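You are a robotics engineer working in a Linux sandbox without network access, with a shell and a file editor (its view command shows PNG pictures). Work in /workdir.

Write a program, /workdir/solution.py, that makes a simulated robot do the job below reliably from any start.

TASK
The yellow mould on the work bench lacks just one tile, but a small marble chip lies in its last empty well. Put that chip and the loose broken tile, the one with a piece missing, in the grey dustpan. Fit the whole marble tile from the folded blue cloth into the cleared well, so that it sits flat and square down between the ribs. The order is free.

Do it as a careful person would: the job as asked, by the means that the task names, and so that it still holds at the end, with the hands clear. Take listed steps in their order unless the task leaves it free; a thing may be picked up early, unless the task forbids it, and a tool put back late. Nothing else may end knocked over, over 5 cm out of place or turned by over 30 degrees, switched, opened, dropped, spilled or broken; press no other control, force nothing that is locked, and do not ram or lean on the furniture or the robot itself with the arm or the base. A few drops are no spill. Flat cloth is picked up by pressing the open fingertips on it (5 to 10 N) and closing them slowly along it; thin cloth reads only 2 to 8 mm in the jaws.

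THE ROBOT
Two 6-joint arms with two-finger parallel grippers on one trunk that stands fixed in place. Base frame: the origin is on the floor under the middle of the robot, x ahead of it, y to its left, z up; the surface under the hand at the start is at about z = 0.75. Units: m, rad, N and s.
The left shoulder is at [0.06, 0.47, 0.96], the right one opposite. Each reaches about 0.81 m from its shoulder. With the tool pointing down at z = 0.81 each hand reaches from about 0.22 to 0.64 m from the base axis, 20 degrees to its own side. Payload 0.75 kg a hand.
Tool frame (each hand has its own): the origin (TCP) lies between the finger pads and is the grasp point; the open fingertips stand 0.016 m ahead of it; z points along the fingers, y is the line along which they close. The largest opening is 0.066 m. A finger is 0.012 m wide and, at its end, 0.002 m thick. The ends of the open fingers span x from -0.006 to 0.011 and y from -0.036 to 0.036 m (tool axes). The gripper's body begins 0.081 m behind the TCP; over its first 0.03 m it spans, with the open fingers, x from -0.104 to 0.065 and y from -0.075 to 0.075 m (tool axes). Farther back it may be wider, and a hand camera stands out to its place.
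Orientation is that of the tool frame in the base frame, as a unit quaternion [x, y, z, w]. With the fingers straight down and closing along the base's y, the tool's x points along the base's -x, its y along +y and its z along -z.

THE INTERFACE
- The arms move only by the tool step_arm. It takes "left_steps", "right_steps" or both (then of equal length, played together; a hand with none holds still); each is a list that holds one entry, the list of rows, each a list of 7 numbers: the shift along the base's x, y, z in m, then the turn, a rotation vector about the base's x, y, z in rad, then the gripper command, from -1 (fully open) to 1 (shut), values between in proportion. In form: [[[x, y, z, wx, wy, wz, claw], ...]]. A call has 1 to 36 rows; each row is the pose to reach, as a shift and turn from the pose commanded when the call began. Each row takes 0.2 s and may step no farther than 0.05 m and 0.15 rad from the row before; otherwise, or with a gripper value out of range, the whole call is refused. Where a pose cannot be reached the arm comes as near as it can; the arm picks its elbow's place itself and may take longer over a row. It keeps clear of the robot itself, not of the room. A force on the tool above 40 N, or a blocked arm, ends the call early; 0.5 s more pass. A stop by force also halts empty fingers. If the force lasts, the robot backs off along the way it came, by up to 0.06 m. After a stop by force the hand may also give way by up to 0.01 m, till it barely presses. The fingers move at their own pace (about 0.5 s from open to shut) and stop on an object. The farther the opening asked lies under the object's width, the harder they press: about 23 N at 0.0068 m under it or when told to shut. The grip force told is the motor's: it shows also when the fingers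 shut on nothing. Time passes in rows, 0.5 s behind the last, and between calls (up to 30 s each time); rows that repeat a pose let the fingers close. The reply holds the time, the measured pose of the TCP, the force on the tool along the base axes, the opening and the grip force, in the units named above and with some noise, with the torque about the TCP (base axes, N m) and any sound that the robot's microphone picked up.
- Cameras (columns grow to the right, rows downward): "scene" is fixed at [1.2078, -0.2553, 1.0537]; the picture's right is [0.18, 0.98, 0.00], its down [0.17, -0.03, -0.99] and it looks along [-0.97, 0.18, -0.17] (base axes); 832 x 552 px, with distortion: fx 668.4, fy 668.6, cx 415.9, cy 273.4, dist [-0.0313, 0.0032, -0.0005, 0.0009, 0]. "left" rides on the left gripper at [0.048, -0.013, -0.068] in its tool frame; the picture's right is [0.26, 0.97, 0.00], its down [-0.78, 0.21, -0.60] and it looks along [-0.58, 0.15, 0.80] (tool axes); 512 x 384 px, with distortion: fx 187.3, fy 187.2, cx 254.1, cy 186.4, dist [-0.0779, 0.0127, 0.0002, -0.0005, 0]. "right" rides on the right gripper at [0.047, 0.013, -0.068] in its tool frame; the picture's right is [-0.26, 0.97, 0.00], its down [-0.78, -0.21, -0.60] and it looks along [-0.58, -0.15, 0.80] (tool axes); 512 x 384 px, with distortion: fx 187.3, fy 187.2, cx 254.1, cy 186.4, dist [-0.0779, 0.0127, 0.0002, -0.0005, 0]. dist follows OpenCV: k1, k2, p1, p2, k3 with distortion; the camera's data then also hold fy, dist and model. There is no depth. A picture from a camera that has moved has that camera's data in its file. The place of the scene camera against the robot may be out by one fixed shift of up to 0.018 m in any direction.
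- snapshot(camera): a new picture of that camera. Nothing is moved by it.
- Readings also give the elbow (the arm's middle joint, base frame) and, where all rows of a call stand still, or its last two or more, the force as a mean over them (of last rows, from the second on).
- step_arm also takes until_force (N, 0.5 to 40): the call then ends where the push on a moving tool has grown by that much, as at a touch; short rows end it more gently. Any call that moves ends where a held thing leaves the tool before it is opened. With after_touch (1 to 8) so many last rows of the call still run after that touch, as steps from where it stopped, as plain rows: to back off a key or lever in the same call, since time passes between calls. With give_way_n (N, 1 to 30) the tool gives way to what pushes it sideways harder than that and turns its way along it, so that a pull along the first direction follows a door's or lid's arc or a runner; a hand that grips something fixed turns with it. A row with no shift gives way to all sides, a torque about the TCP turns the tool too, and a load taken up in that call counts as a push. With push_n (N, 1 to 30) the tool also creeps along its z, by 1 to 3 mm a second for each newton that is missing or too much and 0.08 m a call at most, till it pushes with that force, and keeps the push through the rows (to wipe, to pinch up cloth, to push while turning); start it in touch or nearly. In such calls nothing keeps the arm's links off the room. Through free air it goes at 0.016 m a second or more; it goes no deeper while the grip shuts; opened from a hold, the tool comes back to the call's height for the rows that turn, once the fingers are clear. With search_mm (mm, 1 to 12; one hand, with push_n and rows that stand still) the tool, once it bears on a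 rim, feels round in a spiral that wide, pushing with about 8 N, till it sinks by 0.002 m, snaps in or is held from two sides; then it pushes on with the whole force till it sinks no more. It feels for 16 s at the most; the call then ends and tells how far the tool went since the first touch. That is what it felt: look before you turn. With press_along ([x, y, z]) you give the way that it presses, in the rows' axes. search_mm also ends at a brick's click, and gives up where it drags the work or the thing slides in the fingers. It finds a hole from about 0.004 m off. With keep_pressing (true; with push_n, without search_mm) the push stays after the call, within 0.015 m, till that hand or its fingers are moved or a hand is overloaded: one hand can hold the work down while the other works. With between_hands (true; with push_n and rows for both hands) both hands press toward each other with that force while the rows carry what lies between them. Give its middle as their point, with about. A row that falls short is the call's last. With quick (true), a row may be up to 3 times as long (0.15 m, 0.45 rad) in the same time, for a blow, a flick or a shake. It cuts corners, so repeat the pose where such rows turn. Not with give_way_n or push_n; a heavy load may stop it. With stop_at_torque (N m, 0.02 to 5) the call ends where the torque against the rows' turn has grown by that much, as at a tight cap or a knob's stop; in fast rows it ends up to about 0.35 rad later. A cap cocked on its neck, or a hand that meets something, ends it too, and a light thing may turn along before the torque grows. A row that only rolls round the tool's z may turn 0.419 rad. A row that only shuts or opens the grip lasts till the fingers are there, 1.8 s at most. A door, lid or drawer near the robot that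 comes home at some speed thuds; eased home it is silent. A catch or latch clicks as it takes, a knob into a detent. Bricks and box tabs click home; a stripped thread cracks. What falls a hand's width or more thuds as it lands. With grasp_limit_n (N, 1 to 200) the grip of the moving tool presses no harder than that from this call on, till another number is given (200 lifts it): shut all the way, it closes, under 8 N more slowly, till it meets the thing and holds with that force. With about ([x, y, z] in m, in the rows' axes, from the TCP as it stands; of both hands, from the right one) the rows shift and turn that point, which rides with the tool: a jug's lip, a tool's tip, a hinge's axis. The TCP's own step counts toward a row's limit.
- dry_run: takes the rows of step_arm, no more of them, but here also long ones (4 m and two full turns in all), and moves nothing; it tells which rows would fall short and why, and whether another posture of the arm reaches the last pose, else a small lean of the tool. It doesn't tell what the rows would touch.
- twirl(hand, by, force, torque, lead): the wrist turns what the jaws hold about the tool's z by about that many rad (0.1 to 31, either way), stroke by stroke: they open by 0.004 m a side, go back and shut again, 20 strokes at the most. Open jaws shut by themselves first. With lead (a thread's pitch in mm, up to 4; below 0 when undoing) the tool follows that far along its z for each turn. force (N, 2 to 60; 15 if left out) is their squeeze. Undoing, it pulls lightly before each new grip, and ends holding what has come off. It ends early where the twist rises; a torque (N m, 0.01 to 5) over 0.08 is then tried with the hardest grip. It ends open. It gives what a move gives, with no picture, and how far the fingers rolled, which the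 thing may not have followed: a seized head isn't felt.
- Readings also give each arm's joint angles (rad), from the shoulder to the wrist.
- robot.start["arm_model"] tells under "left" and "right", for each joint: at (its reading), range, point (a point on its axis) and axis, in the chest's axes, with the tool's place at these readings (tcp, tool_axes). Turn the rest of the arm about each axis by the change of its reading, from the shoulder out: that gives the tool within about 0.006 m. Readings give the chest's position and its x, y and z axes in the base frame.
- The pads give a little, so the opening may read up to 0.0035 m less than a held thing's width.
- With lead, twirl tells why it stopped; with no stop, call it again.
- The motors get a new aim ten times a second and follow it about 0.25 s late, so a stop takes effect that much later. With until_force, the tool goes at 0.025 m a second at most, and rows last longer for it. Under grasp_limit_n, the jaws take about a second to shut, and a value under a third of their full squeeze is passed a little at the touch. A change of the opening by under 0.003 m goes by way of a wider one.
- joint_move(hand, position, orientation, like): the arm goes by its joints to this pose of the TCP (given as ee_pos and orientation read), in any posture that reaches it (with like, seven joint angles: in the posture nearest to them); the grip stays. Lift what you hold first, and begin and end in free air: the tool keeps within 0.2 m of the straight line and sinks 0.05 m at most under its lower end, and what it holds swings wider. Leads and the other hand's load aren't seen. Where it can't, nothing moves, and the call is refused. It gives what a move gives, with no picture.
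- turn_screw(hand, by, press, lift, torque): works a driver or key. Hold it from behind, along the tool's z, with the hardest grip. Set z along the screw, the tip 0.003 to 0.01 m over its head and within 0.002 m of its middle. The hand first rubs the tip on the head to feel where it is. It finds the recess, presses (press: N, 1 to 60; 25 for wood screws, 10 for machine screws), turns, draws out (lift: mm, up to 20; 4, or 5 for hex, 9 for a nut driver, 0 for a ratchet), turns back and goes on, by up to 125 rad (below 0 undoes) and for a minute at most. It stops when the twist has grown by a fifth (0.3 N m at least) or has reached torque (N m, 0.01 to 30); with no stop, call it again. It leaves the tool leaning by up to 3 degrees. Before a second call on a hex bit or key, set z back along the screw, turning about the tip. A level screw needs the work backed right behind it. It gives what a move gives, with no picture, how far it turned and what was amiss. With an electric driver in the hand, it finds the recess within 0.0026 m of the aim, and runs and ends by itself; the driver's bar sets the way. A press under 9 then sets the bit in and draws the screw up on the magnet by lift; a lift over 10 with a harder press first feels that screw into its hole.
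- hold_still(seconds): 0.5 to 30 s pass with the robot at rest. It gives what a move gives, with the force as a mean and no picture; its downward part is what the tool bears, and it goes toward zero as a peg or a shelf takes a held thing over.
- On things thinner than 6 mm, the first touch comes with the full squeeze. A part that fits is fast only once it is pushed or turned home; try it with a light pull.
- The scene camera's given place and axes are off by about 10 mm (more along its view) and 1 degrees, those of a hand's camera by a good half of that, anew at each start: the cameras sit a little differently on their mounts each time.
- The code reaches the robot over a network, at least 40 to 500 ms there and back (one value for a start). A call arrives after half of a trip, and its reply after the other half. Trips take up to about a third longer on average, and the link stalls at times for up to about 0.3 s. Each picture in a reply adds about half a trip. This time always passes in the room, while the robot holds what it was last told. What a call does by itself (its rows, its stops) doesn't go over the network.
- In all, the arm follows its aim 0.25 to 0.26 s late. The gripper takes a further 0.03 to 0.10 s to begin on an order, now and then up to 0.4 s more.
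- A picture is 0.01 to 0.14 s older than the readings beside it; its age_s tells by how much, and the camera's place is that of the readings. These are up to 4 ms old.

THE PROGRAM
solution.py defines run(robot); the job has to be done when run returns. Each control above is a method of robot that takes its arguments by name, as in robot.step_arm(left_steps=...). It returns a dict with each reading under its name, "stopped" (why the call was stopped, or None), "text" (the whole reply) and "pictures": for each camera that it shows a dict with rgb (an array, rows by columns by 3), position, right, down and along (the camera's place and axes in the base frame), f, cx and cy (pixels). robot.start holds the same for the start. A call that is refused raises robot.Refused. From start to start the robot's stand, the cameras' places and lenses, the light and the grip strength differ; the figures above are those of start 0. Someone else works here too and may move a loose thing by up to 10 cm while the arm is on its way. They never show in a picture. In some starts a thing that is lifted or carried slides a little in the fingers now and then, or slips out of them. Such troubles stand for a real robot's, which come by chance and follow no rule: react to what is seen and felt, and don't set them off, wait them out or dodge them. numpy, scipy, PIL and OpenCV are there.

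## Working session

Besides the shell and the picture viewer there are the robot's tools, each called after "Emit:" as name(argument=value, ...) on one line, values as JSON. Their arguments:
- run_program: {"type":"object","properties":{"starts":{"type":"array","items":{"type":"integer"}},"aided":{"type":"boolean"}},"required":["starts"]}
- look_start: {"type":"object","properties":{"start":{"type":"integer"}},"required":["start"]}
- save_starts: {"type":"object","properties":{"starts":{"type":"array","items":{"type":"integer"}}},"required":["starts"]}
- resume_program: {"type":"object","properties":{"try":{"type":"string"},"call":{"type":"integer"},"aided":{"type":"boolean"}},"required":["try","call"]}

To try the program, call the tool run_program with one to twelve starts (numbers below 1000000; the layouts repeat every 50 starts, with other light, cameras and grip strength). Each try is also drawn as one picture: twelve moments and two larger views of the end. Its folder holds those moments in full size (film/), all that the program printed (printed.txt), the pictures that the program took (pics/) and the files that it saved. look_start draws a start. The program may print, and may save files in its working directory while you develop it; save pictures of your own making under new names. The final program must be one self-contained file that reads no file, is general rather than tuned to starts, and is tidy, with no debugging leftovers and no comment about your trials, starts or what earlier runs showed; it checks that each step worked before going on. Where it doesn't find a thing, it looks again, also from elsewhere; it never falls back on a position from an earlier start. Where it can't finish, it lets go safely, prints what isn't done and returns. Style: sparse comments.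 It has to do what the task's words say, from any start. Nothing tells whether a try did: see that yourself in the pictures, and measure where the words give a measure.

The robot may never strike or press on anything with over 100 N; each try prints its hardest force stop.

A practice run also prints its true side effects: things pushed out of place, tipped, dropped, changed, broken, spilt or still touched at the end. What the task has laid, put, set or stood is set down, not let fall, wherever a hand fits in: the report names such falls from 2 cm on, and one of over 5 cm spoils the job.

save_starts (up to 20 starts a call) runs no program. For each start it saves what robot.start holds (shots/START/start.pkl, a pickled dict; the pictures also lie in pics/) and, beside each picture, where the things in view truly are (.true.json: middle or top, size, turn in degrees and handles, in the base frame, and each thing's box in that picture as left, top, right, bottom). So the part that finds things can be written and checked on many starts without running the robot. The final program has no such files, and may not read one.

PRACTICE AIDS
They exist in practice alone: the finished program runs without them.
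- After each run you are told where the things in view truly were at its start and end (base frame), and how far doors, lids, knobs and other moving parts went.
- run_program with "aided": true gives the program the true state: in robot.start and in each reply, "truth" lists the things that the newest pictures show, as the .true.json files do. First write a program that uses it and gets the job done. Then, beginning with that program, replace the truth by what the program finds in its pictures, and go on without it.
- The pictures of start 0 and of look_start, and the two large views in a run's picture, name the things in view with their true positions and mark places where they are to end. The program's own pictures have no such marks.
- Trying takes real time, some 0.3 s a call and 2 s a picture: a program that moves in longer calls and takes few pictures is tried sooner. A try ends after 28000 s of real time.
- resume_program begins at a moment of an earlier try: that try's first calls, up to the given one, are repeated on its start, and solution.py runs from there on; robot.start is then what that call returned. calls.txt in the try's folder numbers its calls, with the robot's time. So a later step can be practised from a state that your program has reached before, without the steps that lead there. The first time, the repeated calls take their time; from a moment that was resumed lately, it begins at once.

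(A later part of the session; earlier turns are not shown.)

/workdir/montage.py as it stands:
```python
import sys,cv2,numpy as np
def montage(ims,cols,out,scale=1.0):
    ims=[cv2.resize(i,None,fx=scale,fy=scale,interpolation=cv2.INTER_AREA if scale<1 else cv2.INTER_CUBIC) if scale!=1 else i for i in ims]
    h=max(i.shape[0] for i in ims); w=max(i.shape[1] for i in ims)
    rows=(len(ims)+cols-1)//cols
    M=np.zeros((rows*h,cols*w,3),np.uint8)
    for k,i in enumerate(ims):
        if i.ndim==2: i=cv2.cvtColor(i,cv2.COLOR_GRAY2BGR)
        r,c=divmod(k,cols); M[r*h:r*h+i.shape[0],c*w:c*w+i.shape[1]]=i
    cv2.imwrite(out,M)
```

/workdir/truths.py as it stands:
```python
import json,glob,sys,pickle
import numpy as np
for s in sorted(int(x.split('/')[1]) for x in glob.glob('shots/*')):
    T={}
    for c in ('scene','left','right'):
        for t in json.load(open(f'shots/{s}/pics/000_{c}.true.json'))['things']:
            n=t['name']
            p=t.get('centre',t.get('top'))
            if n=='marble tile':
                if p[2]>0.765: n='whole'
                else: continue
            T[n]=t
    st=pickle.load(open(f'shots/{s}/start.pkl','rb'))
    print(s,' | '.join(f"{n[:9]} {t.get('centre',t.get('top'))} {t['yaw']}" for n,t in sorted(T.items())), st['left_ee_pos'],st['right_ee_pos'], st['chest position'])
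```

View /workdir/tmp/hands.png

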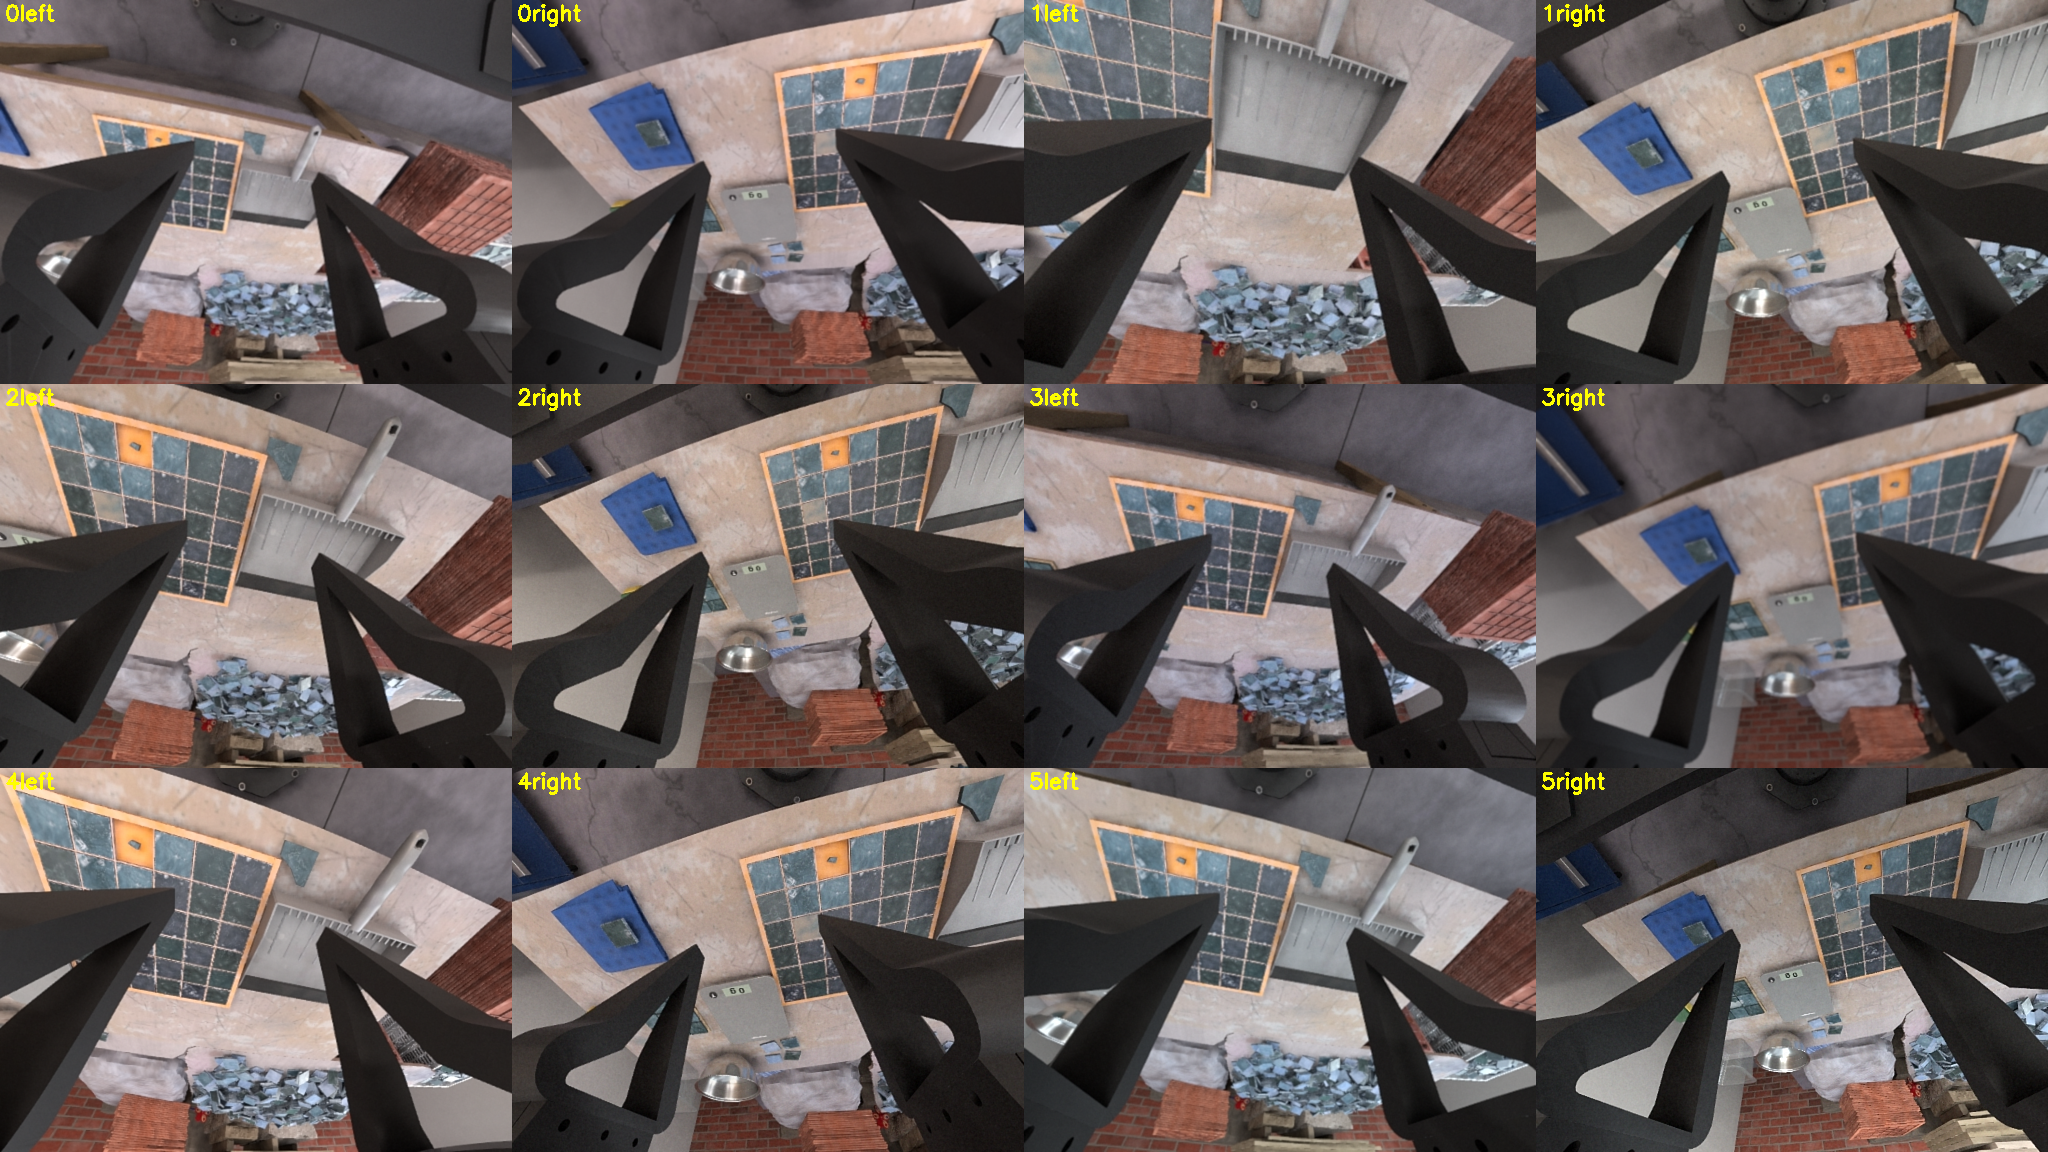

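```bash
cd /workdir; sed -i "s/{t\['yaw'\]}/{t.get('yaw')}/" truths.py; python3 truths.py | cut -c1-330 | tail -9; python3 - <<'E'
import json,glob
names={}
for f in glob.glob('shots/*/pics/*.true.json'):
    for t in json.load(open(f))['things']:
        names.setdefault(t['name'],t)
for n,t in names.items(): print(t)
import pickle
for s in range(20):
    st=pickle.load(open(f'shots/{s}/start.pkl','rb'))
    print(s,[ (c,p['f'],p['cx'],p['cy'],p['rgb'].shape,p['dist'][0]) for c,p in st['pictures'].items()], st['pictures']['scene']['position'])
E
```

```text
11 broken ti [0.345, 0.175, 0.753] -90.0 | dustpan [0.47, 0.28, 0.755] 0.0 | first row [0.377, -0.032, 0.753] 90.0 | marble ch [0.377, -0.032, 0.755] -90.0 | whole [0.4, -0.41, 0.773] -90.0 [0.3124, 0.1667, 1.0417] [0.3279, -0.1334, 0.9884] [0.0001, 0.0, 0.96]
12 broken ti [0.395, 0.125, 0.753] -90.0 | dustpan [0.52, 0.23, 0.755] 0.0 | first row [0.427, -0.082, 0.753] 90.0 | kitchen s [0.634, -0.355, 0.769] None | marble ch [0.427, -0.082, 0.755] -90.0 | whole [0.45, -0.46, 0.773] -90.0 [0.2842, 0.0586, 1.0428] [0.4224, -0.2739, 1.0187] [-0.0, -0.0, 0.9599]
13 broken ti [0.295, 0.225, 0.753] -90.0 | dustpan [0.42, 0.33, 0.755] 0.0 | first row [0.327, 0.018, 0.753] 90.0 | marble ch [0.327, 0.018, 0.755] -90.0 | whole [0.35, -0.36, 0.773] -90.0 [0.3478, 0.2322, 1.0423] [0.3347, -0.1137, 0.985] [0.0001, -0.0, 0.9601]
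14 broken ti [0.295, 0.175, 0.753] -90.0 | dustpan [0.42, 0.28, 0.755] 0.0 | first row [0.327, -0.032, 0.753] 90.0 | marble ch [0.327, -0.032, 0.755] -90.0 | whole [0.35, -0.41, 0.773] -90.0 [0.2632, 0.1224, 1.0863] [0.316, -0.1594, 1.0516] [-0.0001, -0.0002, 0.9601]
15 broken ti [0.395, 0.175, 0.753] -90.0 | dustpan [0.482, 0.28, 0.782] 0.0 | first row [0.427, -0.032, 0.753] 90.0 | marble ch [0.427, -0.032, 0.755] -90.0 | whole [0.45, -0.41, 0.773] -90.0 [0.3729, 0.1891, 1.029] [0.2628, -0.1235, 1.0879] [-0.0001, 0.0, 0.9601]
16 broken ti [0.345, 0.125, 0.753] -90.0 | dustpan [0.432, 0.23, 0.782] 0.0 | first row [0.377, -0.082, 0.753] 90.0 | marble ch [0.377, -0.082, 0.755] -90.0 | whole [0.4, -0.46, 0.773] -90.0 [0.3371, 0.1094, 1.0171] [0.348, -0.2325, 1.0854] [-0.0, -0.0, 0.9599]
17 broken ti [0.345, 0.175, 0.753] -90.0 | dustpan [0.432, 0.28, 0.782] 0.0 | first row [0.377, -0.032, 0.753] 90.0 | marble ch [0.377, -0.032, 0.755] -90.0 | whole [0.4, -0.41, 0.773] -90.0 [0.3927, 0.1439, 0.9642] [0.312, -0.1677, 1.0575] [0.0, 0.0, 0.9601]
18 broken ti [0.395, 0.125, 0.753] -90.0 | dustpan [0.52, 0.23, 0.755] 0.0 | first row [0.427, -0.082, 0.753] 90.0 | marble ch [0.427, -0.082, 0.755] -90.0 | whole [0.45, -0.46, 0.773] -90.0 [0.3404, 0.0983, 1.0263] [0.3986, -0.2628, 0.9941] [0.0001, -0.0001, 0.9601]
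19 broken ti [0.295, 0.225, 0.753] -90.0 | dustpan [0.382, 0.33, 0.782] 0.0 | first row [0.328, 0.018, 0.753] 90.0 | marble ch [0.328, 0.018, 0.755] -90.0 | whole [0.35, -0.36, 0.773] -90.0 [0.369, 0.1971, 1.0411] [0.2761, -0.0885, 1.074] [-0.0, 0.0, 0.9601]
{'name': 'broken tile', 'centre': [0.395, 0.175, 0.753], 'size': [0.048, 0.048, 0.006], 'yaw': -90.0, 'tilt': 0, 'foot_top_z': [0.75, 0.756], 'box': [557, 287, 592, 305]}
{'name': 'dustpan', 'top': [0.52, 0.28, 0.755], 'size': [0.143, 0.202], 'yaw': 0.0}
{'name': 'marble chip', 'centre': [0.427, -0.032, 0.755], 'size': [0.016, 0.01, 0.005], 'yaw': -90.0, 'tilt': 0, 'foot_top_z': [0.753, 0.758], 'box': [468, 341, 479, 348]}
{'name': 'marble tile', 'centre': [0.45, -0.41, 0.773], 'size': [0.048, 0.048, 0.006], 'yaw': -90.0, 'tilt': 0, 'foot_top_z': [0.77, 0.776], 'box': [159, 414, 215, 458]}
{'name': 'first row third well', 'top': [0.427, -0.032, 0.753], 'size': [0.049, 0.049], 'yaw': 90.0}
{'name': 'kitchen scale tare button', 'centre': [0.634, -0.355, 0.769], 'handles': [[0.634, -0.355, 0.771]], 'moves': 'slides', 'axis': [0.0, 0.0, -1.0], 'now': -0.0, 'shut_open': [0.0, 0.002], 'box': [110, 293, 124, 301]}
0 [('scene', 668.4, 415.9, 273.4, (552, 832, 3), np.float64(-0.0313)), ('right', 187.3, 254.1, 186.4, (384, 512, 3), np.float64(-0.0779)), ('left', 187.3, 254.1, 186.4, (384, 512, 3), np.float64(-0.0779))] [ 1.2078 -0.2553  1.0537]
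1 [('scene', 715.8, 415.9, 273.4, (552, 832, 3), np.float64(-0.0313)), ('right', 187.3, 254.1, 186.4, (384, 512, 3), np.float64(-0.0779)), ('left', 187.3, 254.1, 186.4, (384, 512, 3), np.float64(-0.0779))] [ 0.9924 -0.0246  1.9147]
2 [('scene', 700.1, 415.9, 273.4, (552, 832, 3), np.float64(-0.0313)), ('right', 187.3, 254.1, 186.4, (384, 512, 3), np.float64(-0.0779)), ('left', 187.3, 254.1, 186.4, (384, 512, 3), np.float64(-0.0779))] [ 0.9875 -0.4243  1.2066]
3 [('scene', 691.3, 415.9, 273.4, (552, 832, 3), np.float64(-0.0313)), ('right', 187.3, 254.1, 186.4, (384, 512, 3), np.float64(-0.0779)), ('left', 187.3, 254.1, 186.4, (384, 512, 3), np.float64(-0.0779))] [ 1.0523 -0.4443  1.2615]
4 [('scene', 656.6, 415.9, 273.4, (552, 832, 3), np.float64(-0.0313)), ('right', 187.3, 254.1, 186.4, (384, 512, 3), np.float64(-0.0779)), ('left', 187.3, 254.1, 186.4, (384, 512, 3), np.float64(-0.0779))] [0.9289 0.1859 1.489 ]
5 [('scene', 691.4, 415.9, 273.4, (552, 832, 3), np.float64(-0.0313)), ('right', 187.3, 254.1, 186.4, (384, 512, 3), np.float64(-0.0779)), ('left', 187.3, 254.1, 186.4, (384, 512, 3), np.float64(-0.0779))] [ 0.9425 -0.5283  1.2637]
6 [('scene', 709.0, 415.9, 273.4, (552, 832, 3), np.float64(-0.0313)), ('right', 187.3, 254.1, 186.4, (384, 512, 3), np.float64(-0.0779)), ('left', 187.3, 254.1, 186.4, (384, 512, 3), np.float64(-0.0779))] [ 1.1222 -0.451   1.14  ]
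7 [('scene', 709.5, 415.9, 273.4, (552, 832, 3), np.float64(-0.0313)), ('right', 187.3, 254.1, 186.4, (384, 512, 3), np.float64(-0.0779)), ('left', 187.3, 254.1, 186.4, (384, 512, 3), np.float64(-0.0779))] [0.9912 0.2703 1.3488]
8 [('scene', 647.7, 415.9, 273.4, (552, 832, 3), np.float64(-0.0313)), ('right', 187.3, 254.1, 186.4, (384, 512, 3), np.float64(-0.0779)), ('left', 187.3, 254.1, 186.4, (384, 512, 3), np.float64(-0.0779))] [ 0.9079 -0.195   1.4917]
9 [('scene', 670.0, 415.9, 273.4, (552, 832, 3), np.float64(-0.0313)), ('right', 187.3, 254.1, 186.4, (384, 512, 3), np.float64(-0.0779)), ('left', 187.3, 254.1, 186.4, (384, 512, 3), np.float64(-0.0779))] [ 1.1867 -0.1569  1.1844]
10 [('scene', 715.8, 415.9, 273.4, (552, 832, 3), np.float64(-0.0313)), ('right', 187.3, 254.1, 186.4, (384, 512, 3), np.float64(-0.0779)), ('left', 187.3, 254.1, 186.4, (384, 512, 3), np.float64(-0.0779))] [ 1.0683 -0.3873  1.8387]
11 [('scene', 703.0, 415.9, 273.4, (552, 832, 3), np.float64(-0.0313)), ('right', 187.3, 254.1, 186.4, (384, 512, 3), np.float64(-0.0779)), ('left', 187.3, 254.1, 186.4, (384, 512, 3), np.float64(-0.0779))] [ 0.9994 -0.5009  1.1813]
12 [('scene', 695.3, 415.9, 273.4, (552, 832, 3), np.float64(-0.0313)), ('right', 187.3, 254.1, 186.4, (384, 512, 3), np.float64(-0.0779)), ('left', 187.3, 254.1, 186.4, (384, 512, 3), np.float64(-0.0779))] [0.9101 0.5357 1.2219]
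13 [('scene', 524.6, 415.9, 273.4, (552, 832, 3), np.float64(-0.0313)), ('right', 187.3, 254.1, 186.4, (384, 512, 3), np.float64(-0.0779)), ('left', 187.3, 254.1, 186.4, (384, 512, 3), np.float64(-0.0779))] [ 0.5015 -0.4603  1.6225]
14 [('scene', 688.9, 415.9, 273.4, (552, 832, 3), np.float64(-0.0313)), ('right', 187.3, 254.1, 186.4, (384, 512, 3), np.float64(-0.0779)), ('left', 187.3, 254.1, 186.4, (384, 512, 3), np.float64(-0.0779))] [ 0.9186 -0.481   1.2809]
15 [('scene', 683.7, 415.9, 273.4, (552, 832, 3), np.float64(-0.0313)), ('right', 187.3, 254.1, 186.4, (384, 512, 3), np.float64(-0.0779)), ('left', 187.3, 254.1, 186.4, (384, 512, 3), np.float64(-0.0779))] [ 1.1803 -0.2565  1.1275]
16 [('scene', 714.4, 415.9, 273.4, (552, 832, 3), np.float64(-0.0313)), ('right', 187.3, 254.1, 186.4, (384, 512, 3), np.float64(-0.0779)), ('left', 187.3, 254.1, 186.4, (384, 512, 3), np.float64(-0.0779))] [ 1.0159 -0.504   1.2197]
17 [('scene', 644.9, 415.9, 273.4, (552, 832, 3), np.float64(-0.0313)), ('right', 187.3, 254.1, 186.4, (384, 512, 3), np.float64(-0.0779)), ('left', 187.3, 254.1, 186.4, (384, 512, 3), np.float64(-0.0779))] [ 0.96   -0.1625  1.498 ]
18 [('scene', 699.7, 415.9, 273.4, (552, 832, 3), np.float64(-0.0313)), ('right', 187.3, 254.1, 186.4, (384, 512, 3), np.float64(-0.0779)), ('left', 187.3, 254.1, 186.4, (384, 512, 3), np.float64(-0.0779))] [ 1.1663 -0.3789  1.085 ]
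19 [('scene', 714.7, 415.9, 273.4, (552, 832, 3), np.float64(-0.0313)), ('right', 187.3, 254.1, 186.4, (384, 512, 3), np.float64(-0.0779)), ('left', 187.3, 254.1, 186.4, (384, 512, 3), np.float64(-0.0779))] [ 0.6961 -0.7304  1.0619]
```

Emit:
look_start(start=1)

```text
time: 0.0
left_ee_pos: [0.3943, 0.2815, 0.9932]
left_orientation: [0.001, 1.0, 0.003, -0.004]
left_force: [0.4, 0.1, 0.2]
left_torque: [-0.01, 0.01, -0.01]
left_gripper_width: 0.066
left_finger_force: 0.0
left_joint angles: [0.513, 0.108, 0.0, 1.66, 0.0, 1.384, 0.511]
left_elbow: [0.1401, 0.425, 1.2518]
right_ee_pos: [0.3428, -0.0889, 1.0287]
right_orientation: [0.0, 1.0, -0.005, -0.003]
right_force: [0.7, 0.5, 0.3]
right_torque: [-0.04, 0.0, -0.02]
right_gripper_width: 0.066
right_finger_force: 0.1
right_joint angles: [0.932, 0.424, 0.0, 1.08, 0.0, 1.649, 0.93]
right_elbow: [0.166, -0.3268, 1.2089]
chest position: [0.0001, -0.0001, 0.9599]
chest axes: [[1.0, -0.0002, 0.0], [0.0002, 1.0, 0.0], [0.0, 0.0, 1.0]]
pictures: runs/002_start1/pics/000_scene.png, runs/002_start1/pics/000_right.png, runs/002_start1/pics/000_left.png
```

View /workdir/runs/002_start1/pics/000_scene.png

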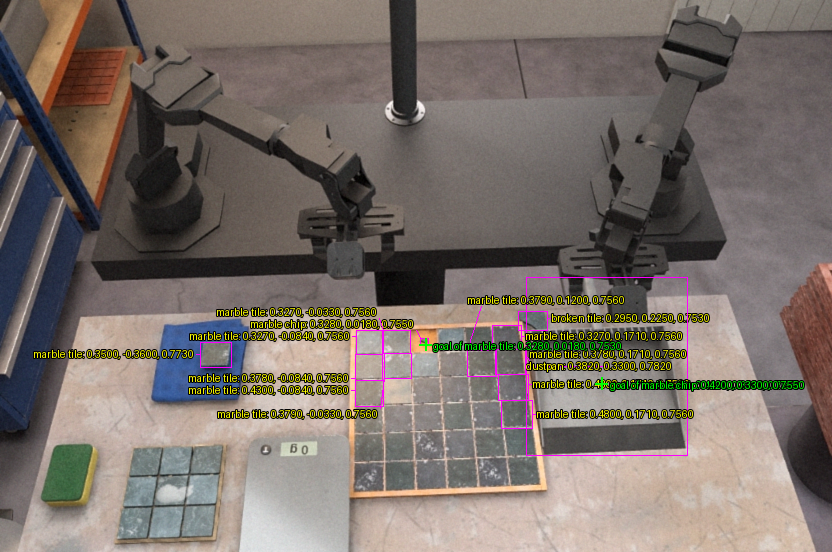

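```bash
cd /workdir; python3 -c "
from montage import *
a=cv2.imread('shots/4/pics/000_left.png')[0:240,0:400]
b=cv2.imread('shots/4/pics/000_scene.png')[270:510,300:700]
c=cv2.imread('shots/12/pics/000_scene.png')[230:470,250:650]
d=cv2.imread('shots/19/pics/000_scene.png')[312:552,150:550]
montage([a,b,c,d],2,'tmp/z.png',2.4)
"
```

```text
(no output)
```

View /workdir/tmp/z.png

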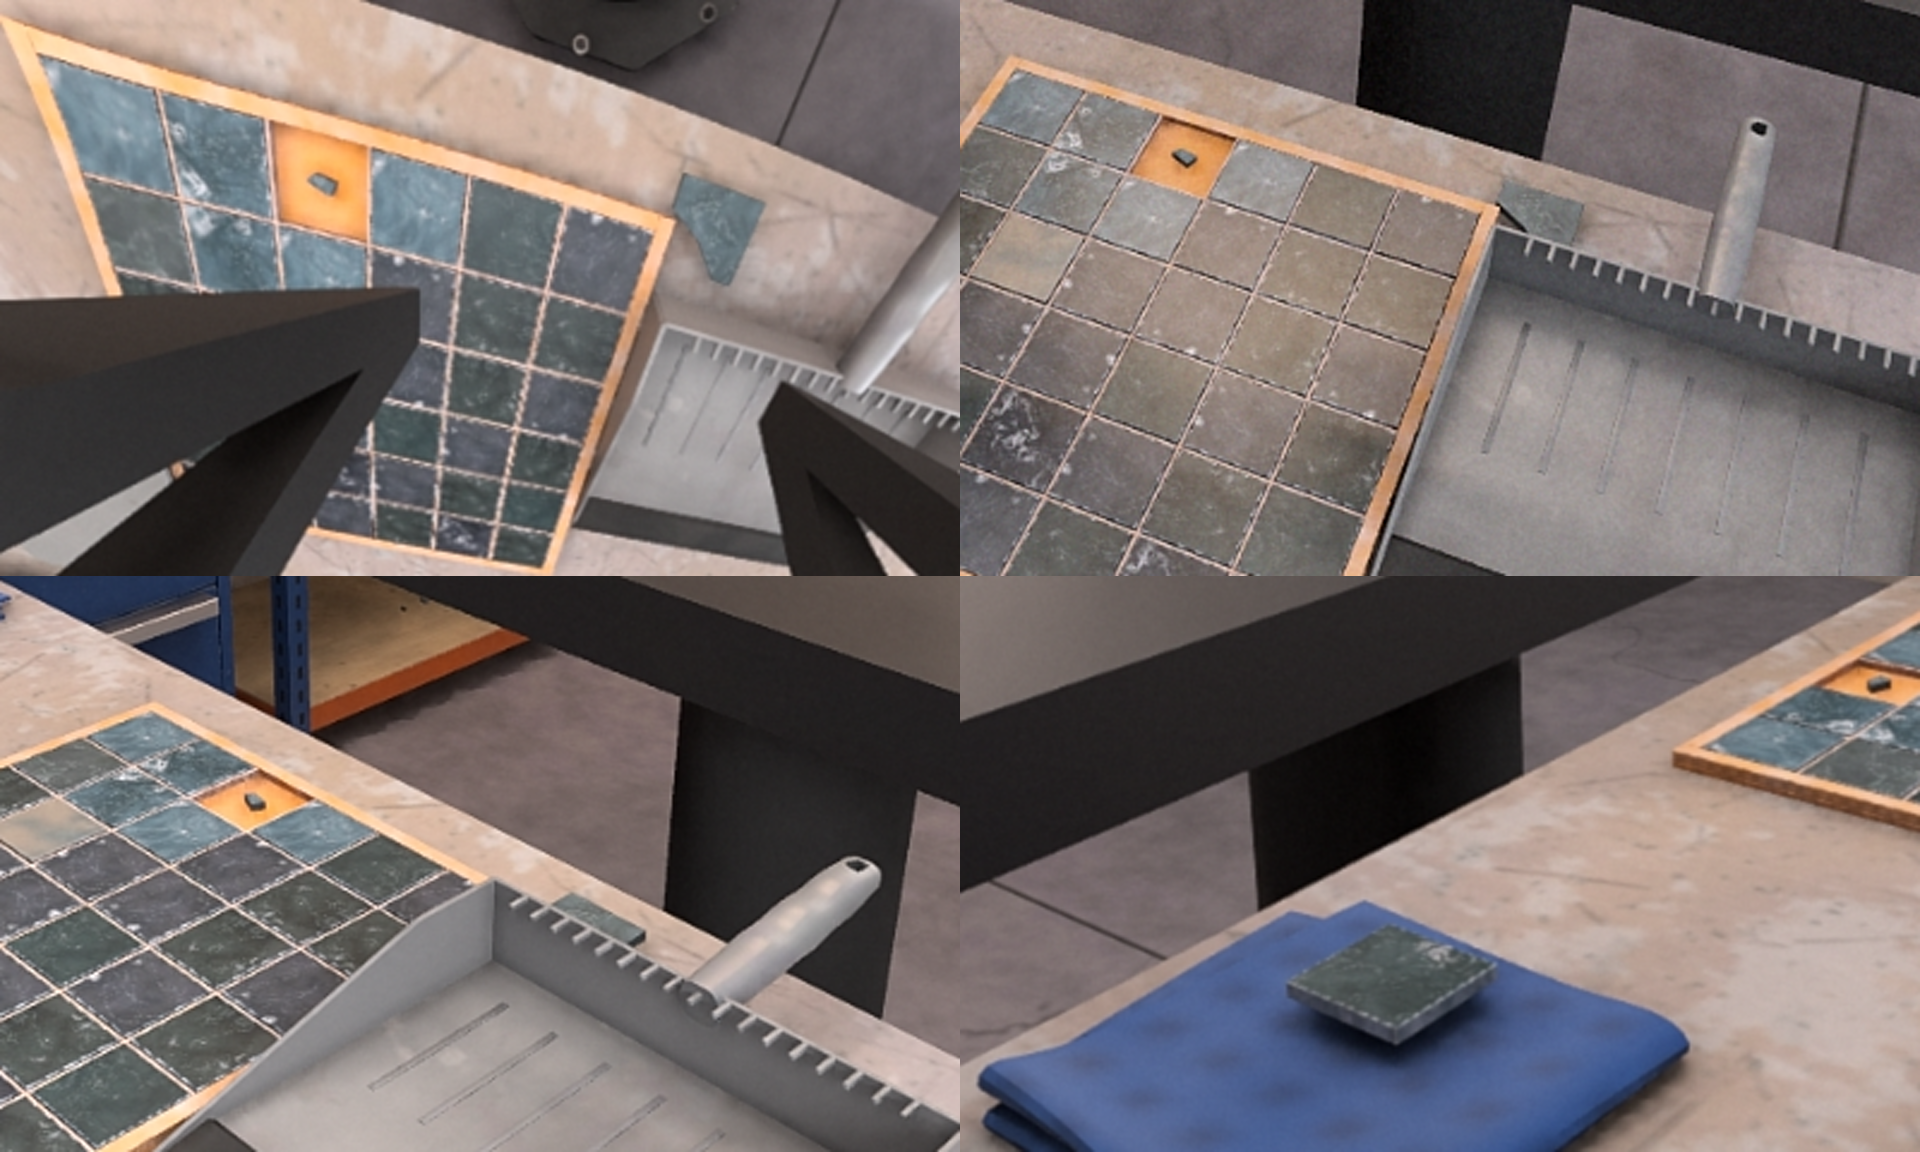

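```bash
cd /workdir; cat > solution.py <<'E'
import numpy as np, pickle, time
from scipy.spatial.transform import Rotation as Rot
DOWN=Rot.from_matrix(np.diag([-1.,1,-1]))
LOG=[]
class Arm:
    def __init__(s,robot,side):
        s.r=robot; s.side=side; s.claw=-1
        s.take(robot.start); s.cp=s.p.copy(); s.cR=s.R
    def take(s,o):
        s.o=o; s.p=np.array(o[s.side+'_ee_pos']); s.R=Rot.from_quat(o[s.side+'_orientation'])
    def go(s,p,R=None,claw=None,step=0.03,hold=1,**kw):
        R=s.cR if R is None else R
        if claw is not None: s.claw=claw
        d=np.array(p)-s.cp; w=(R*s.cR.inv()).as_rotvec()
        n=max(1,int(np.ceil(max(np.linalg.norm(d)/step,np.linalg.norm(w)/0.12))))
        rows=[[*(d*k/n),*(w*k/n),s.claw] for k in range(1,n+1)]
        rows+= [rows[-1]]*hold
        rows=[[float(x) for x in r] for r in rows]
        o=s.r.step_arm(**{s.side+'_steps':[rows]},**kw)
        s.cp=np.array(p,float); s.cR=R; s.take(o)
        print(s.side,'t',o['time'],'cmd',s.cp.round(4),'err mm',((s.p-s.cp)*1000).round(1),'rot',np.degrees((s.R*s.cR.inv()).as_rotvec()).round(2),'F',o[s.side+'_force'],'w',o[s.side+'_gripper_width'],o['stopped'],list(o.get('pictures',{})))
        return o
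    def snap(s,tag):
        o=s.r.snapshot(camera=s.side)
        LOG.append((tag,s.side,s.cp.copy(),s.cR.as_quat(),dict(s.o),dict(o)))
        return o
def run(robot):
    T={}
    for t in robot.start['truth']:
        p=np.array(t.get('centre',t.get('top')))
        if t['name']=='marble tile' and p[2]<0.765: continue
        T[t['name']]=p
    print(T)
    L=Arm(robot,'left'); R=Arm(robot,'right')
    w=T['first row third well']
    o=R.go(w+[0,0,0.2],DOWN); print(o['text']); 
    o=R.snap('w200'); print(o['text'],list(o))
    R.go(w+[0,0,0.12]); R.snap('w120')
    R.go(w+[0,0,0.07]); R.snap('w70')
    R.go(w+[0,0,0.05]); R.snap('w50')
    for d in ([1,0,0],[1,0,0],[1,0,0],[1,0,0],[1,0,0],[-1,0,0],[-1,0,0],[-1,0,0],[-1,0,0],[-1,0,0],[0,1,0],[0,1,0],[0,1,0],[0,1,0],[0,-1,0],[0,-1,0],[0,-1,0],[0,-1,0],[0,0,1],[0,0,1],[0,0,1],[0,0,1]):
        R.go(R.cp+np.array(d)*0.002)
    R.snap('w58')
    for c in (-0.5,0,0.5,1.0):
        R.go(R.cp,claw=c,hold=3); R.snap('claw%g'%c)
    t=T['marble tile']
    R.go(R.cp+[0,0,0.1],claw=-1)
    R.go(t+[0,0,0.15]); R.snap('t150')
    R.go(t+[0,0,0.08]); R.snap('t80')
    R.go(t+[0,0,0.045]); R.snap('t45')
    b=T['broken tile']
    L.go(b+[0,0,0.22],DOWN); L.snap('b220')
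    L.go(b+[0,0,0.14]); L.snap('b140')
    L.go(b+[0,0,0.09]); L.snap('b90')
    L.go(T['dustpan']*[1,1,0]+[0,0,0.95]); L.snap('pan')
    pickle.dump(LOG,open('log.pkl','wb'))
E
```

```text
(no output)
```

Emit:
run_program(starts=[0], aided=true)

```text
start 0: the program ran to its end; ended at 56 s after 54 calls; force stops 0; side effects: none; picture: runs/003_start0/film.png
truly, at the start (base frame, m): broken tile middle [0.395, 0.125, 0.753], turned -90.0 degrees; dustpan top [0.52, 0.23, 0.755], turned 0.0 degrees; marble chip middle [0.427, -0.082, 0.755], turned -90.0 degrees; marble tile middle [0.45, -0.46, 0.773], turned -90.0 degrees; first row third well top [0.427, -0.082, 0.753], turned 90.0 degrees; marble tile middle [0.427, -0.184, 0.756], turned -90.0 degrees; marble tile middle [0.478, -0.184, 0.756], turned -90.0 degrees; marble tile middle [0.427, -0.133, 0.756], turned -90.0 degrees; marble tile middle [0.478, -0.133, 0.756], turned 180.0 degrees; marble tile middle [0.53, -0.184, 0.756], turned 180.0 degrees; marble tile middle [0.529, -0.133, 0.756], turned -90.0 degrees; marble tile middle [0.478, -0.082, 0.756], turned -90.0 degrees; marble tile middle [0.58, -0.184, 0.756], turned 180.0 degrees; marble tile middle [0.427, -0.031, 0.756], turned -90.0 degrees; marble tile middle [0.529, -0.082, 0.756], turned -90.0 degrees; marble tile middle [0.581, -0.133, 0.756], turned 90.0 degrees
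truly, at the end (base frame, m): broken tile middle [0.395, 0.125, 0.753], turned -90.0 degrees; dustpan top [0.52, 0.23, 0.755], turned 0.0 degrees; marble chip middle [0.427, -0.082, 0.755], turned -90.0 degrees; marble tile middle [0.45, -0.46, 0.773], turned -90.0 degrees; first row third well top [0.427, -0.082, 0.753], turned 90.0 degrees; folded cleaning cloth middle [0.45, -0.49, 0.76], turned -90.0 degrees; dustpan middle [0.482, 0.23, 0.782], turned 0.0 degrees; kitchen scale tare button middle [0.634, -0.355, 0.769], slid to -0.0 (shut 0.0, open 0.002); marble tile middle [0.53, 0.071, 0.756], turned 0.0 degrees; marble tile middle [0.478, 0.071, 0.756], turned 90.0 degrees; marble tile middle [0.58, 0.071, 0.756], turned 180.0 degrees; mosaic sample board middle [0.695, -0.505, 0.756], turned -90.0 degrees; marble tile middle [0.427, 0.071, 0.756], turned 180.0 degrees; marble tile middle [0.632, 0.071, 0.756], turned -90.0 degrees; marble tile middle [0.427, -0.184, 0.756], turned -90.0 degrees; marble tile middle [0.478, -0.184, 0.756], turned -90.0 degrees
truly, parts that move: kitchen scale tare button slides from 0 (shut) to 2 (open) mm: -0 at the start, -0 to -0 on the way, -0 at the end
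6] w 0.0659 None []
right t 23.3 cmd [ 0.427 -0.076  0.803] err mm [-2.5 -2.6  0. ] rot [ 0.   -0.34  0.  ] F [1.0, 0.5, 3.7] w 0.0659 None []
right t 24.4 cmd [ 0.427 -0.078  0.803] err mm [-3.  -1.  -1.1] rot [-0.11 -0.34  0.  ] F [7.3, 8.4, 2.0] w 0.0659 None []
right t 25.5 cmd [ 0.427 -0.08   0.803] err mm [-3.3 -1.5 -3.7] rot [-0.34  0.    0.  ] F [0.9, 1.1, -0.2] w 0.0659 None []
right t 26.6 cmd [ 0.427 -0.082  0.803] err mm [-4.3 -2.5 -5.7] rot [-0.57  0.34  0.  ] F [9.6, 11.5, -0.4] w 0.0659 None []
right t 27.7 cmd [ 0.427 -0.082  0.805] err mm [-4.2 -2.9 -7.8] rot [-0.57  0.34  0.  ] F [4.2, 5.5, -2.3] w 0.0659 None []
right t 28.8 cmd [ 0.427 -0.082  0.807] err mm [-4.1 -3.1 -9.7] rot [-0.69  0.34  0.  ] F [3.4, 5.2, -3.2] w 0.0659 None []
right t 29.8 cmd [ 0.427 -0.082  0.809] err mm [ -5.   -3.7 -11.9] rot [-0.8   0.46  0.  ] F [6.0, 7.4, -4.0] w 0.0659 None []
right t 30.9 cmd [ 0.427 -0.082  0.811] err mm [ -5.4  -4.3 -13.6] rot [-1.03  0.69  0.  ] F [4.4, 5.3, -5.3] w 0.0659 None []
right t 32.9 cmd [ 0.427 -0.082  0.811] err mm [ -5.6  -4.8 -13.2] rot [-1.15  0.8   0.  ] F [9.2, 9.5, -3.1] w 0.05 None []
right t 34.8 cmd [ 0.427 -0.082  0.811] err mm [ -5.1  -5.  -12.7] rot [-1.03  0.69  0.11] F [1.8, 1.7, -4.5] w 0.033 None []
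right t 36.8 cmd [ 0.427 -0.082  0.811] err mm [ -4.8  -5.  -12.4] rot [-1.03  0.57  0.11] F [6.2, 6.3, -2.6] w 0.0169 None []
right t 38.7 cmd [ 0.427 -0.082  0.811] err mm [ -5.4  -4.7 -11.9] rot [-1.03  0.8   0.  ] F [-3.0, -2.8, -4.4] w 0.0 None []
right t 40.7 cmd [ 0.427 -0.082  0.911] err mm [ -3.6  -4.  -22.1] rot [-1.83  1.26  0.  ] F [-1.9, -1.3, -9.4] w 0.0659 None []
right t 44.2 cmd [ 0.45  -0.46   0.923] err mm [-1.2  2.  -5.6] rot [0.46 1.03 0.  ] F [17.7, 0.8, -1.7] w 0.0659 None []
right t 45.9 cmd [ 0.45  -0.46   0.853] err mm [-0.3  0.9  8.1] rot [ 0.46 -0.8   0.  ] F [2.8, -0.6, 6.0] w 0.0659 None []
right t 47.7 cmd [ 0.45  -0.46   0.818] err mm [-0.9  0.9  8.1] rot [ 0.57 -0.8  -0.11] F [3.5, -0.4, 6.6] w 0.0659 None []
left t 50.0 cmd [0.395 0.125 0.973] err mm [-4.5  2.8  2.5] rot [0.23 0.11 0.23] F [-13.9, 12.5, -3.2] w 0.0659 None []
left t 51.8 cmd [0.395 0.125 0.893] err mm [-1.6  0.4  6.7] rot [-0.46 -0.46  0.23] F [2.7, -2.8, 6.8] w 0.0659 None []
left t 53.4 cmd [0.395 0.125 0.843] err mm [-1.4  0.6  7. ] rot [-0.46 -0.46  0.23] F [1.7, -3.5, 7.2] w 0.0659 None []
left t 55.9 cmd [0.52 0.23 0.95] err mm [-3.2  1.   1.3] rot [-0.46  0.46  0.  ] F [-22.1, 11.0, -6.0] w 0.0659 None []
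```

```bash
ls -R /workdir/runs | head -80
```

```text
/workdir/runs:
002_start1
003_start0

/workdir/runs/002_start1:
pics

/workdir/runs/002_start1/pics:
000_left.json
000_left.png
000_right.json
000_right.png
000_scene.json
000_scene.png

/workdir/runs/003_start0:
calls.txt
film
film.png
log.pkl
pics
printed.txt
solution.py

/workdir/runs/003_start0/film:
00_0s.png
01_5s.png
02_11s.png
03_17s.png
04_22s.png
05_28s.png
06_33s.png
07_39s.png
08_44s.png
09_50s.png
10_56s.png
11_56s.png

/workdir/runs/003_start0/pics:
000_left.json
000_left.png
000_right.json
000_right.png
000_scene.json
000_scene.png
002_right.json
002_right.png
004_right.json
004_right.png
007_right.json
007_right.png
009_right.json
009_right.png
036_right.json
036_right.png
039_right.json
039_right.png
041_right.json
041_right.png
043_right.json
043_right.png
046_right.json
046_right.png
050_right.json
050_right.png
052_right.json
052_right.png
054_right.json
054_right.png
057_left.json
057_left.png
059_left.json
059_left.png
061_left.json
061_left.png
064_left.json
064_left.png
```

```bash
cd /workdir; cat runs/003_start0/printed.txt | head -70; head -20 runs/003_start0/calls.txt; python3 -c "
from montage import *
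import glob
ims=[cv2.imread(f) for f in sorted(glob.glob('runs/003_start0/pics/0*.png'))[3:]]
montage(ims,4,'tmp/z.png')
"
```

```text
{'broken tile': array([0.395, 0.125, 0.753]), 'dustpan': array([0.52 , 0.23 , 0.755]), 'marble chip': array([ 0.427, -0.082,  0.755]), 'marble tile': array([ 0.45 , -0.46 ,  0.773]), 'first row third well': array([ 0.427, -0.082,  0.753])}
right t 2.0 cmd [ 0.427 -0.082  0.953] err mm [-2.  -4.2  1. ] rot [-0.23  0.    0.  ] F [-15.0, -17.9, -4.2] w 0.0659 None []
time: 2.0
left_ee_pos: [0.273, 0.0985, 1.071]
left_orientation: [0.0, 1.0, 0.005, -0.002]
left_force: [4.5, -8.0, 5.9]
left_torque: [0.32, 0.25, -0.02]
left_gripper_width: 0.0659
left_finger_force: 0.1
left_joint angles: [1.051, 0.253, 0.0, 1.201, 0.0, 1.702, 1.049]
left_elbow: [0.1262, 0.3549, 1.2361]
right_ee_pos: [0.425, -0.0862, 0.954]
right_orientation: [0.0, 1.0, -0.002, 0.0]
right_force: [-15.0, -17.9, -4.2]
right_torque: [-0.2, 0.31, 0.05]
right_gripper_width: 0.0659
right_finger_force: 0.0
right_joint angles: [0.812, 0.656, 0.0, 0.939, -0.003, 1.548, 0.812]
right_elbow: [0.2188, -0.303, 1.161]
right joints allow a turn about the tool's z of: [2.094, -3.84]
chest position: [-0.0, 0.0, 0.9599]
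chest axes: [[1.0, 0.0, 0.0], [0.0, 1.0, 0.0], [0.0, 0.0, 1.0]]
taken ['stopped', 'text', 'taken', 'truth', 'pictures']
right t 3.8 cmd [ 0.427 -0.082  0.873] err mm [-0.5 -1.9  6.3] rot [ 0.46 -0.69 -0.11] F [3.8, 2.4, 6.1] w 0.0659 None []
right t 5.4 cmd [ 0.427 -0.082  0.823] err mm [-0.4 -0.5  6.4] rot [ 0.46 -0.8  -0.11] F [3.7, 3.0, 4.6] w 0.0659 None []
right t 6.7 cmd [ 0.427 -0.082  0.803] err mm [-0.9 -1.   5.9] rot [ 0.46 -0.69  0.  ] F [3.1, 3.4, 5.5] w 0.0659 None []
right t 8.1 cmd [ 0.429 -0.082  0.803] err mm [-3.2 -1.6  3.5] rot [ 0.23 -0.46  0.  ] F [-8.0, -8.1, 3.7] w 0.0659 None []
right t 9.2 cmd [ 0.431 -0.082  0.803] err mm [-5.5 -1.9  1.5] rot [ 0.11 -0.46  0.  ] F [-15.2, -16.4, 1.4] w 0.0659 None []
right t 10.3 cmd [ 0.433 -0.082  0.803] err mm [-4.9 -1.3  1. ] rot [ 0.11 -0.46 -0.11] F [-16.3, -16.4, 1.0] w 0.0659 None []
right t 11.4 cmd [ 0.435 -0.082  0.803] err mm [-4.9 -1.9  0.9] rot [ 0.11 -0.46 -0.11] F [-15.9, -16.3, 1.8] w 0.0659 None []
right t 12.4 cmd [ 0.437 -0.082  0.803] err mm [-5.  -2.3  1.5] rot [ 0.11 -0.46 -0.11] F [-16.9, -15.6, 2.0] w 0.0659 None []
right t 13.5 cmd [ 0.435 -0.082  0.803] err mm [-2.9 -2.3  1.5] rot [ 0.11 -0.46 -0.11] F [-2.9, -3.7, 2.3] w 0.0659 None []
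right t 14.6 cmd [ 0.433 -0.082  0.803] err mm [-1.  -2.3  1.3] rot [ 0.11 -0.46 -0.11] F [2.9, 1.8, 3.2] w 0.0659 None []
right t 15.7 cmd [ 0.431 -0.082  0.803] err mm [-1.  -3.6 -1.7] rot [-0.11 -0.23 -0.11] F [8.6, 7.2, 1.7] w 0.0659 None []
right t 16.8 cmd [ 0.429 -0.082  0.803] err mm [-1.1 -3.3 -3.2] rot [-0.23 -0.11 -0.11] F [9.9, 9.5, 1.7] w 0.0659 None []
right t 17.9 cmd [ 0.427 -0.082  0.803] err mm [-2.  -4.  -5.7] rot [-0.46  0.11 -0.11] F [10.4, 10.6, 1.0] w 0.0659 None []
right t 19.0 cmd [ 0.427 -0.08   0.803] err mm [-2.9 -5.4 -6. ] rot [-0.46  0.11 -0.11] F [3.0, 3.6, 0.0] w 0.0659 None []
right t 20.1 cmd [ 0.427 -0.078  0.803] err mm [-3.4 -6.1 -5.4] rot [-0.46  0.11  0.  ] F [-10.3, -12.2, -1.3] w 0.0659 None []
right t 21.1 cmd [ 0.427 -0.076  0.803] err mm [-3.2 -4.8 -2.1] rot [-0.23 -0.11  0.  ] F [-12.6, -14.4, -0.1] w 0.0659 None []
right t 22.2 cmd [ 0.427 -0.074  0.803] err mm [-2.6 -4.8 -0.1] rot [ 0.   -0.34  0.  ] F [-14.3, -17.3, 1.6] w 0.0659 None []
right t 23.3 cmd [ 0.427 -0.076  0.803] err mm [-2.5 -2.6  0. ] rot [ 0.   -0.34  0.  ] F [1.0, 0.5, 3.7] w 0.0659 None []
right t 24.4 cmd [ 0.427 -0.078  0.803] err mm [-3.  -1.  -1.1] rot [-0.11 -0.34  0.  ] F [7.3, 8.4, 2.0] w 0.0659 None []
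right t 25.5 cmd [ 0.427 -0.08   0.803] err mm [-3.3 -1.5 -3.7] rot [-0.34  0.    0.  ] F [0.9, 1.1, -0.2] w 0.0659 None []
right t 26.6 cmd [ 0.427 -0.082  0.803] err mm [-4.3 -2.5 -5.7] rot [-0.57  0.34  0.  ] F [9.6, 11.5, -0.4] w 0.0659 None []
right t 27.7 cmd [ 0.427 -0.082  0.805] err mm [-4.2 -2.9 -7.8] rot [-0.57  0.34  0.  ] F [4.2, 5.5, -2.3] w 0.0659 None []
right t 28.8 cmd [ 0.427 -0.082  0.807] err mm [-4.1 -3.1 -9.7] rot [-0.69  0.34  0.  ] F [3.4, 5.2, -3.2] w 0.0659 None []
right t 29.8 cmd [ 0.427 -0.082  0.809] err mm [ -5.   -3.7 -11.9] rot [-0.8   0.46  0.  ] F [6.0, 7.4, -4.0] w 0.0659 None []
right t 30.9 cmd [ 0.427 -0.082  0.811] err mm [ -5.4  -4.3 -13.6] rot [-1.03  0.69  0.  ] F [4.4, 5.3, -5.3] w 0.0659 None []
right t 32.9 cmd [ 0.427 -0.082  0.811] err mm [ -5.6  -4.8 -13.2] rot [-1.15  0.8   0.  ] F [9.2, 9.5, -3.1] w 0.05 None []
right t 34.8 cmd [ 0.427 -0.082  0.811] err mm [ -5.1  -5.  -12.7] rot [-1.03  0.69  0.11] F [1.8, 1.7, -4.5] w 0.033 None []
right t 36.8 cmd [ 0.427 -0.082  0.811] err mm [ -4.8  -5.  -12.4] rot [-1.03  0.57  0.11] F [6.2, 6.3, -2.6] w 0.0169 None []
right t 38.7 cmd [ 0.427 -0.082  0.811] err mm [ -5.4  -4.7 -11.9] rot [-1.03  0.8   0.  ] F [-3.0, -2.8, -4.4] w 0.0 None []
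right t 40.7 cmd [ 0.427 -0.082  0.911] err mm [ -3.6  -4.  -22.1] rot [-1.83  1.26  0.  ] F [-1.9, -1.3, -9.4] w 0.0659 None []
right t 44.2 cmd [ 0.45  -0.46   0.923] err mm [-1.2  2.  -5.6] rot [0.46 1.03 0.  ] F [17.7, 0.8, -1.7] w 0.0659 None []
right t 45.9 cmd [ 0.45  -0.46   0.853] err mm [-0.3  0.9  8.1] rot [ 0.46 -0.8   0.  ] F [2.8, -0.6, 6.0] w 0.0659 None []
right t 47.7 cmd [ 0.45  -0.46   0.818] err mm [-0.9  0.9  8.1] rot [ 0.57 -0.8  -0.11] F [3.5, -0.4, 6.6] w 0.0659 None []
left t 50.0 cmd [0.395 0.125 0.973] err mm [-4.5  2.8  2.5] rot [0.23 0.11 0.23] F [-13.9, 12.5, -3.2] w 0.0659 None []
left t 51.8 cmd [0.395 0.125 0.893] err mm [-1.6  0.4  6.7] rot [-0.46 -0.46  0.23] F [2.7, -2.8, 6.8] w 0.0659 None []
left t 53.4 cmd [0.395 0.125 0.843] err mm [-1.4  0.6  7. ] rot [-0.46 -0.46  0.23] F [1.7, -3.5, 7.2] w 0.0659 None []
left t 55.9 cmd [0.52 0.23 0.95] err mm [-3.2  1.   1.3] rot [-0.46  0.46  0.  ] F [-22.1, 11.0, -6.0] w 0.0659 None []
1 2.0 s step_arm
2 2.2 s snapshot
3 3.8 s step_arm
4 4.0 s snapshot
5 5.4 s step_arm
6 5.5 s snapshot
7 6.7 s step_arm
8 6.9 s snapshot
9 8.1 s step_arm
10 9.2 s step_arm
11 10.3 s step_arm
12 11.4 s step_arm
13 12.4 s step_arm
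14 13.5 s step_arm
15 14.6 s step_arm
16 15.7 s step_arm
17 16.8 s step_arm
18 17.9 s step_arm
19 19.0 s step_arm
20 20.1 s step_arm
```

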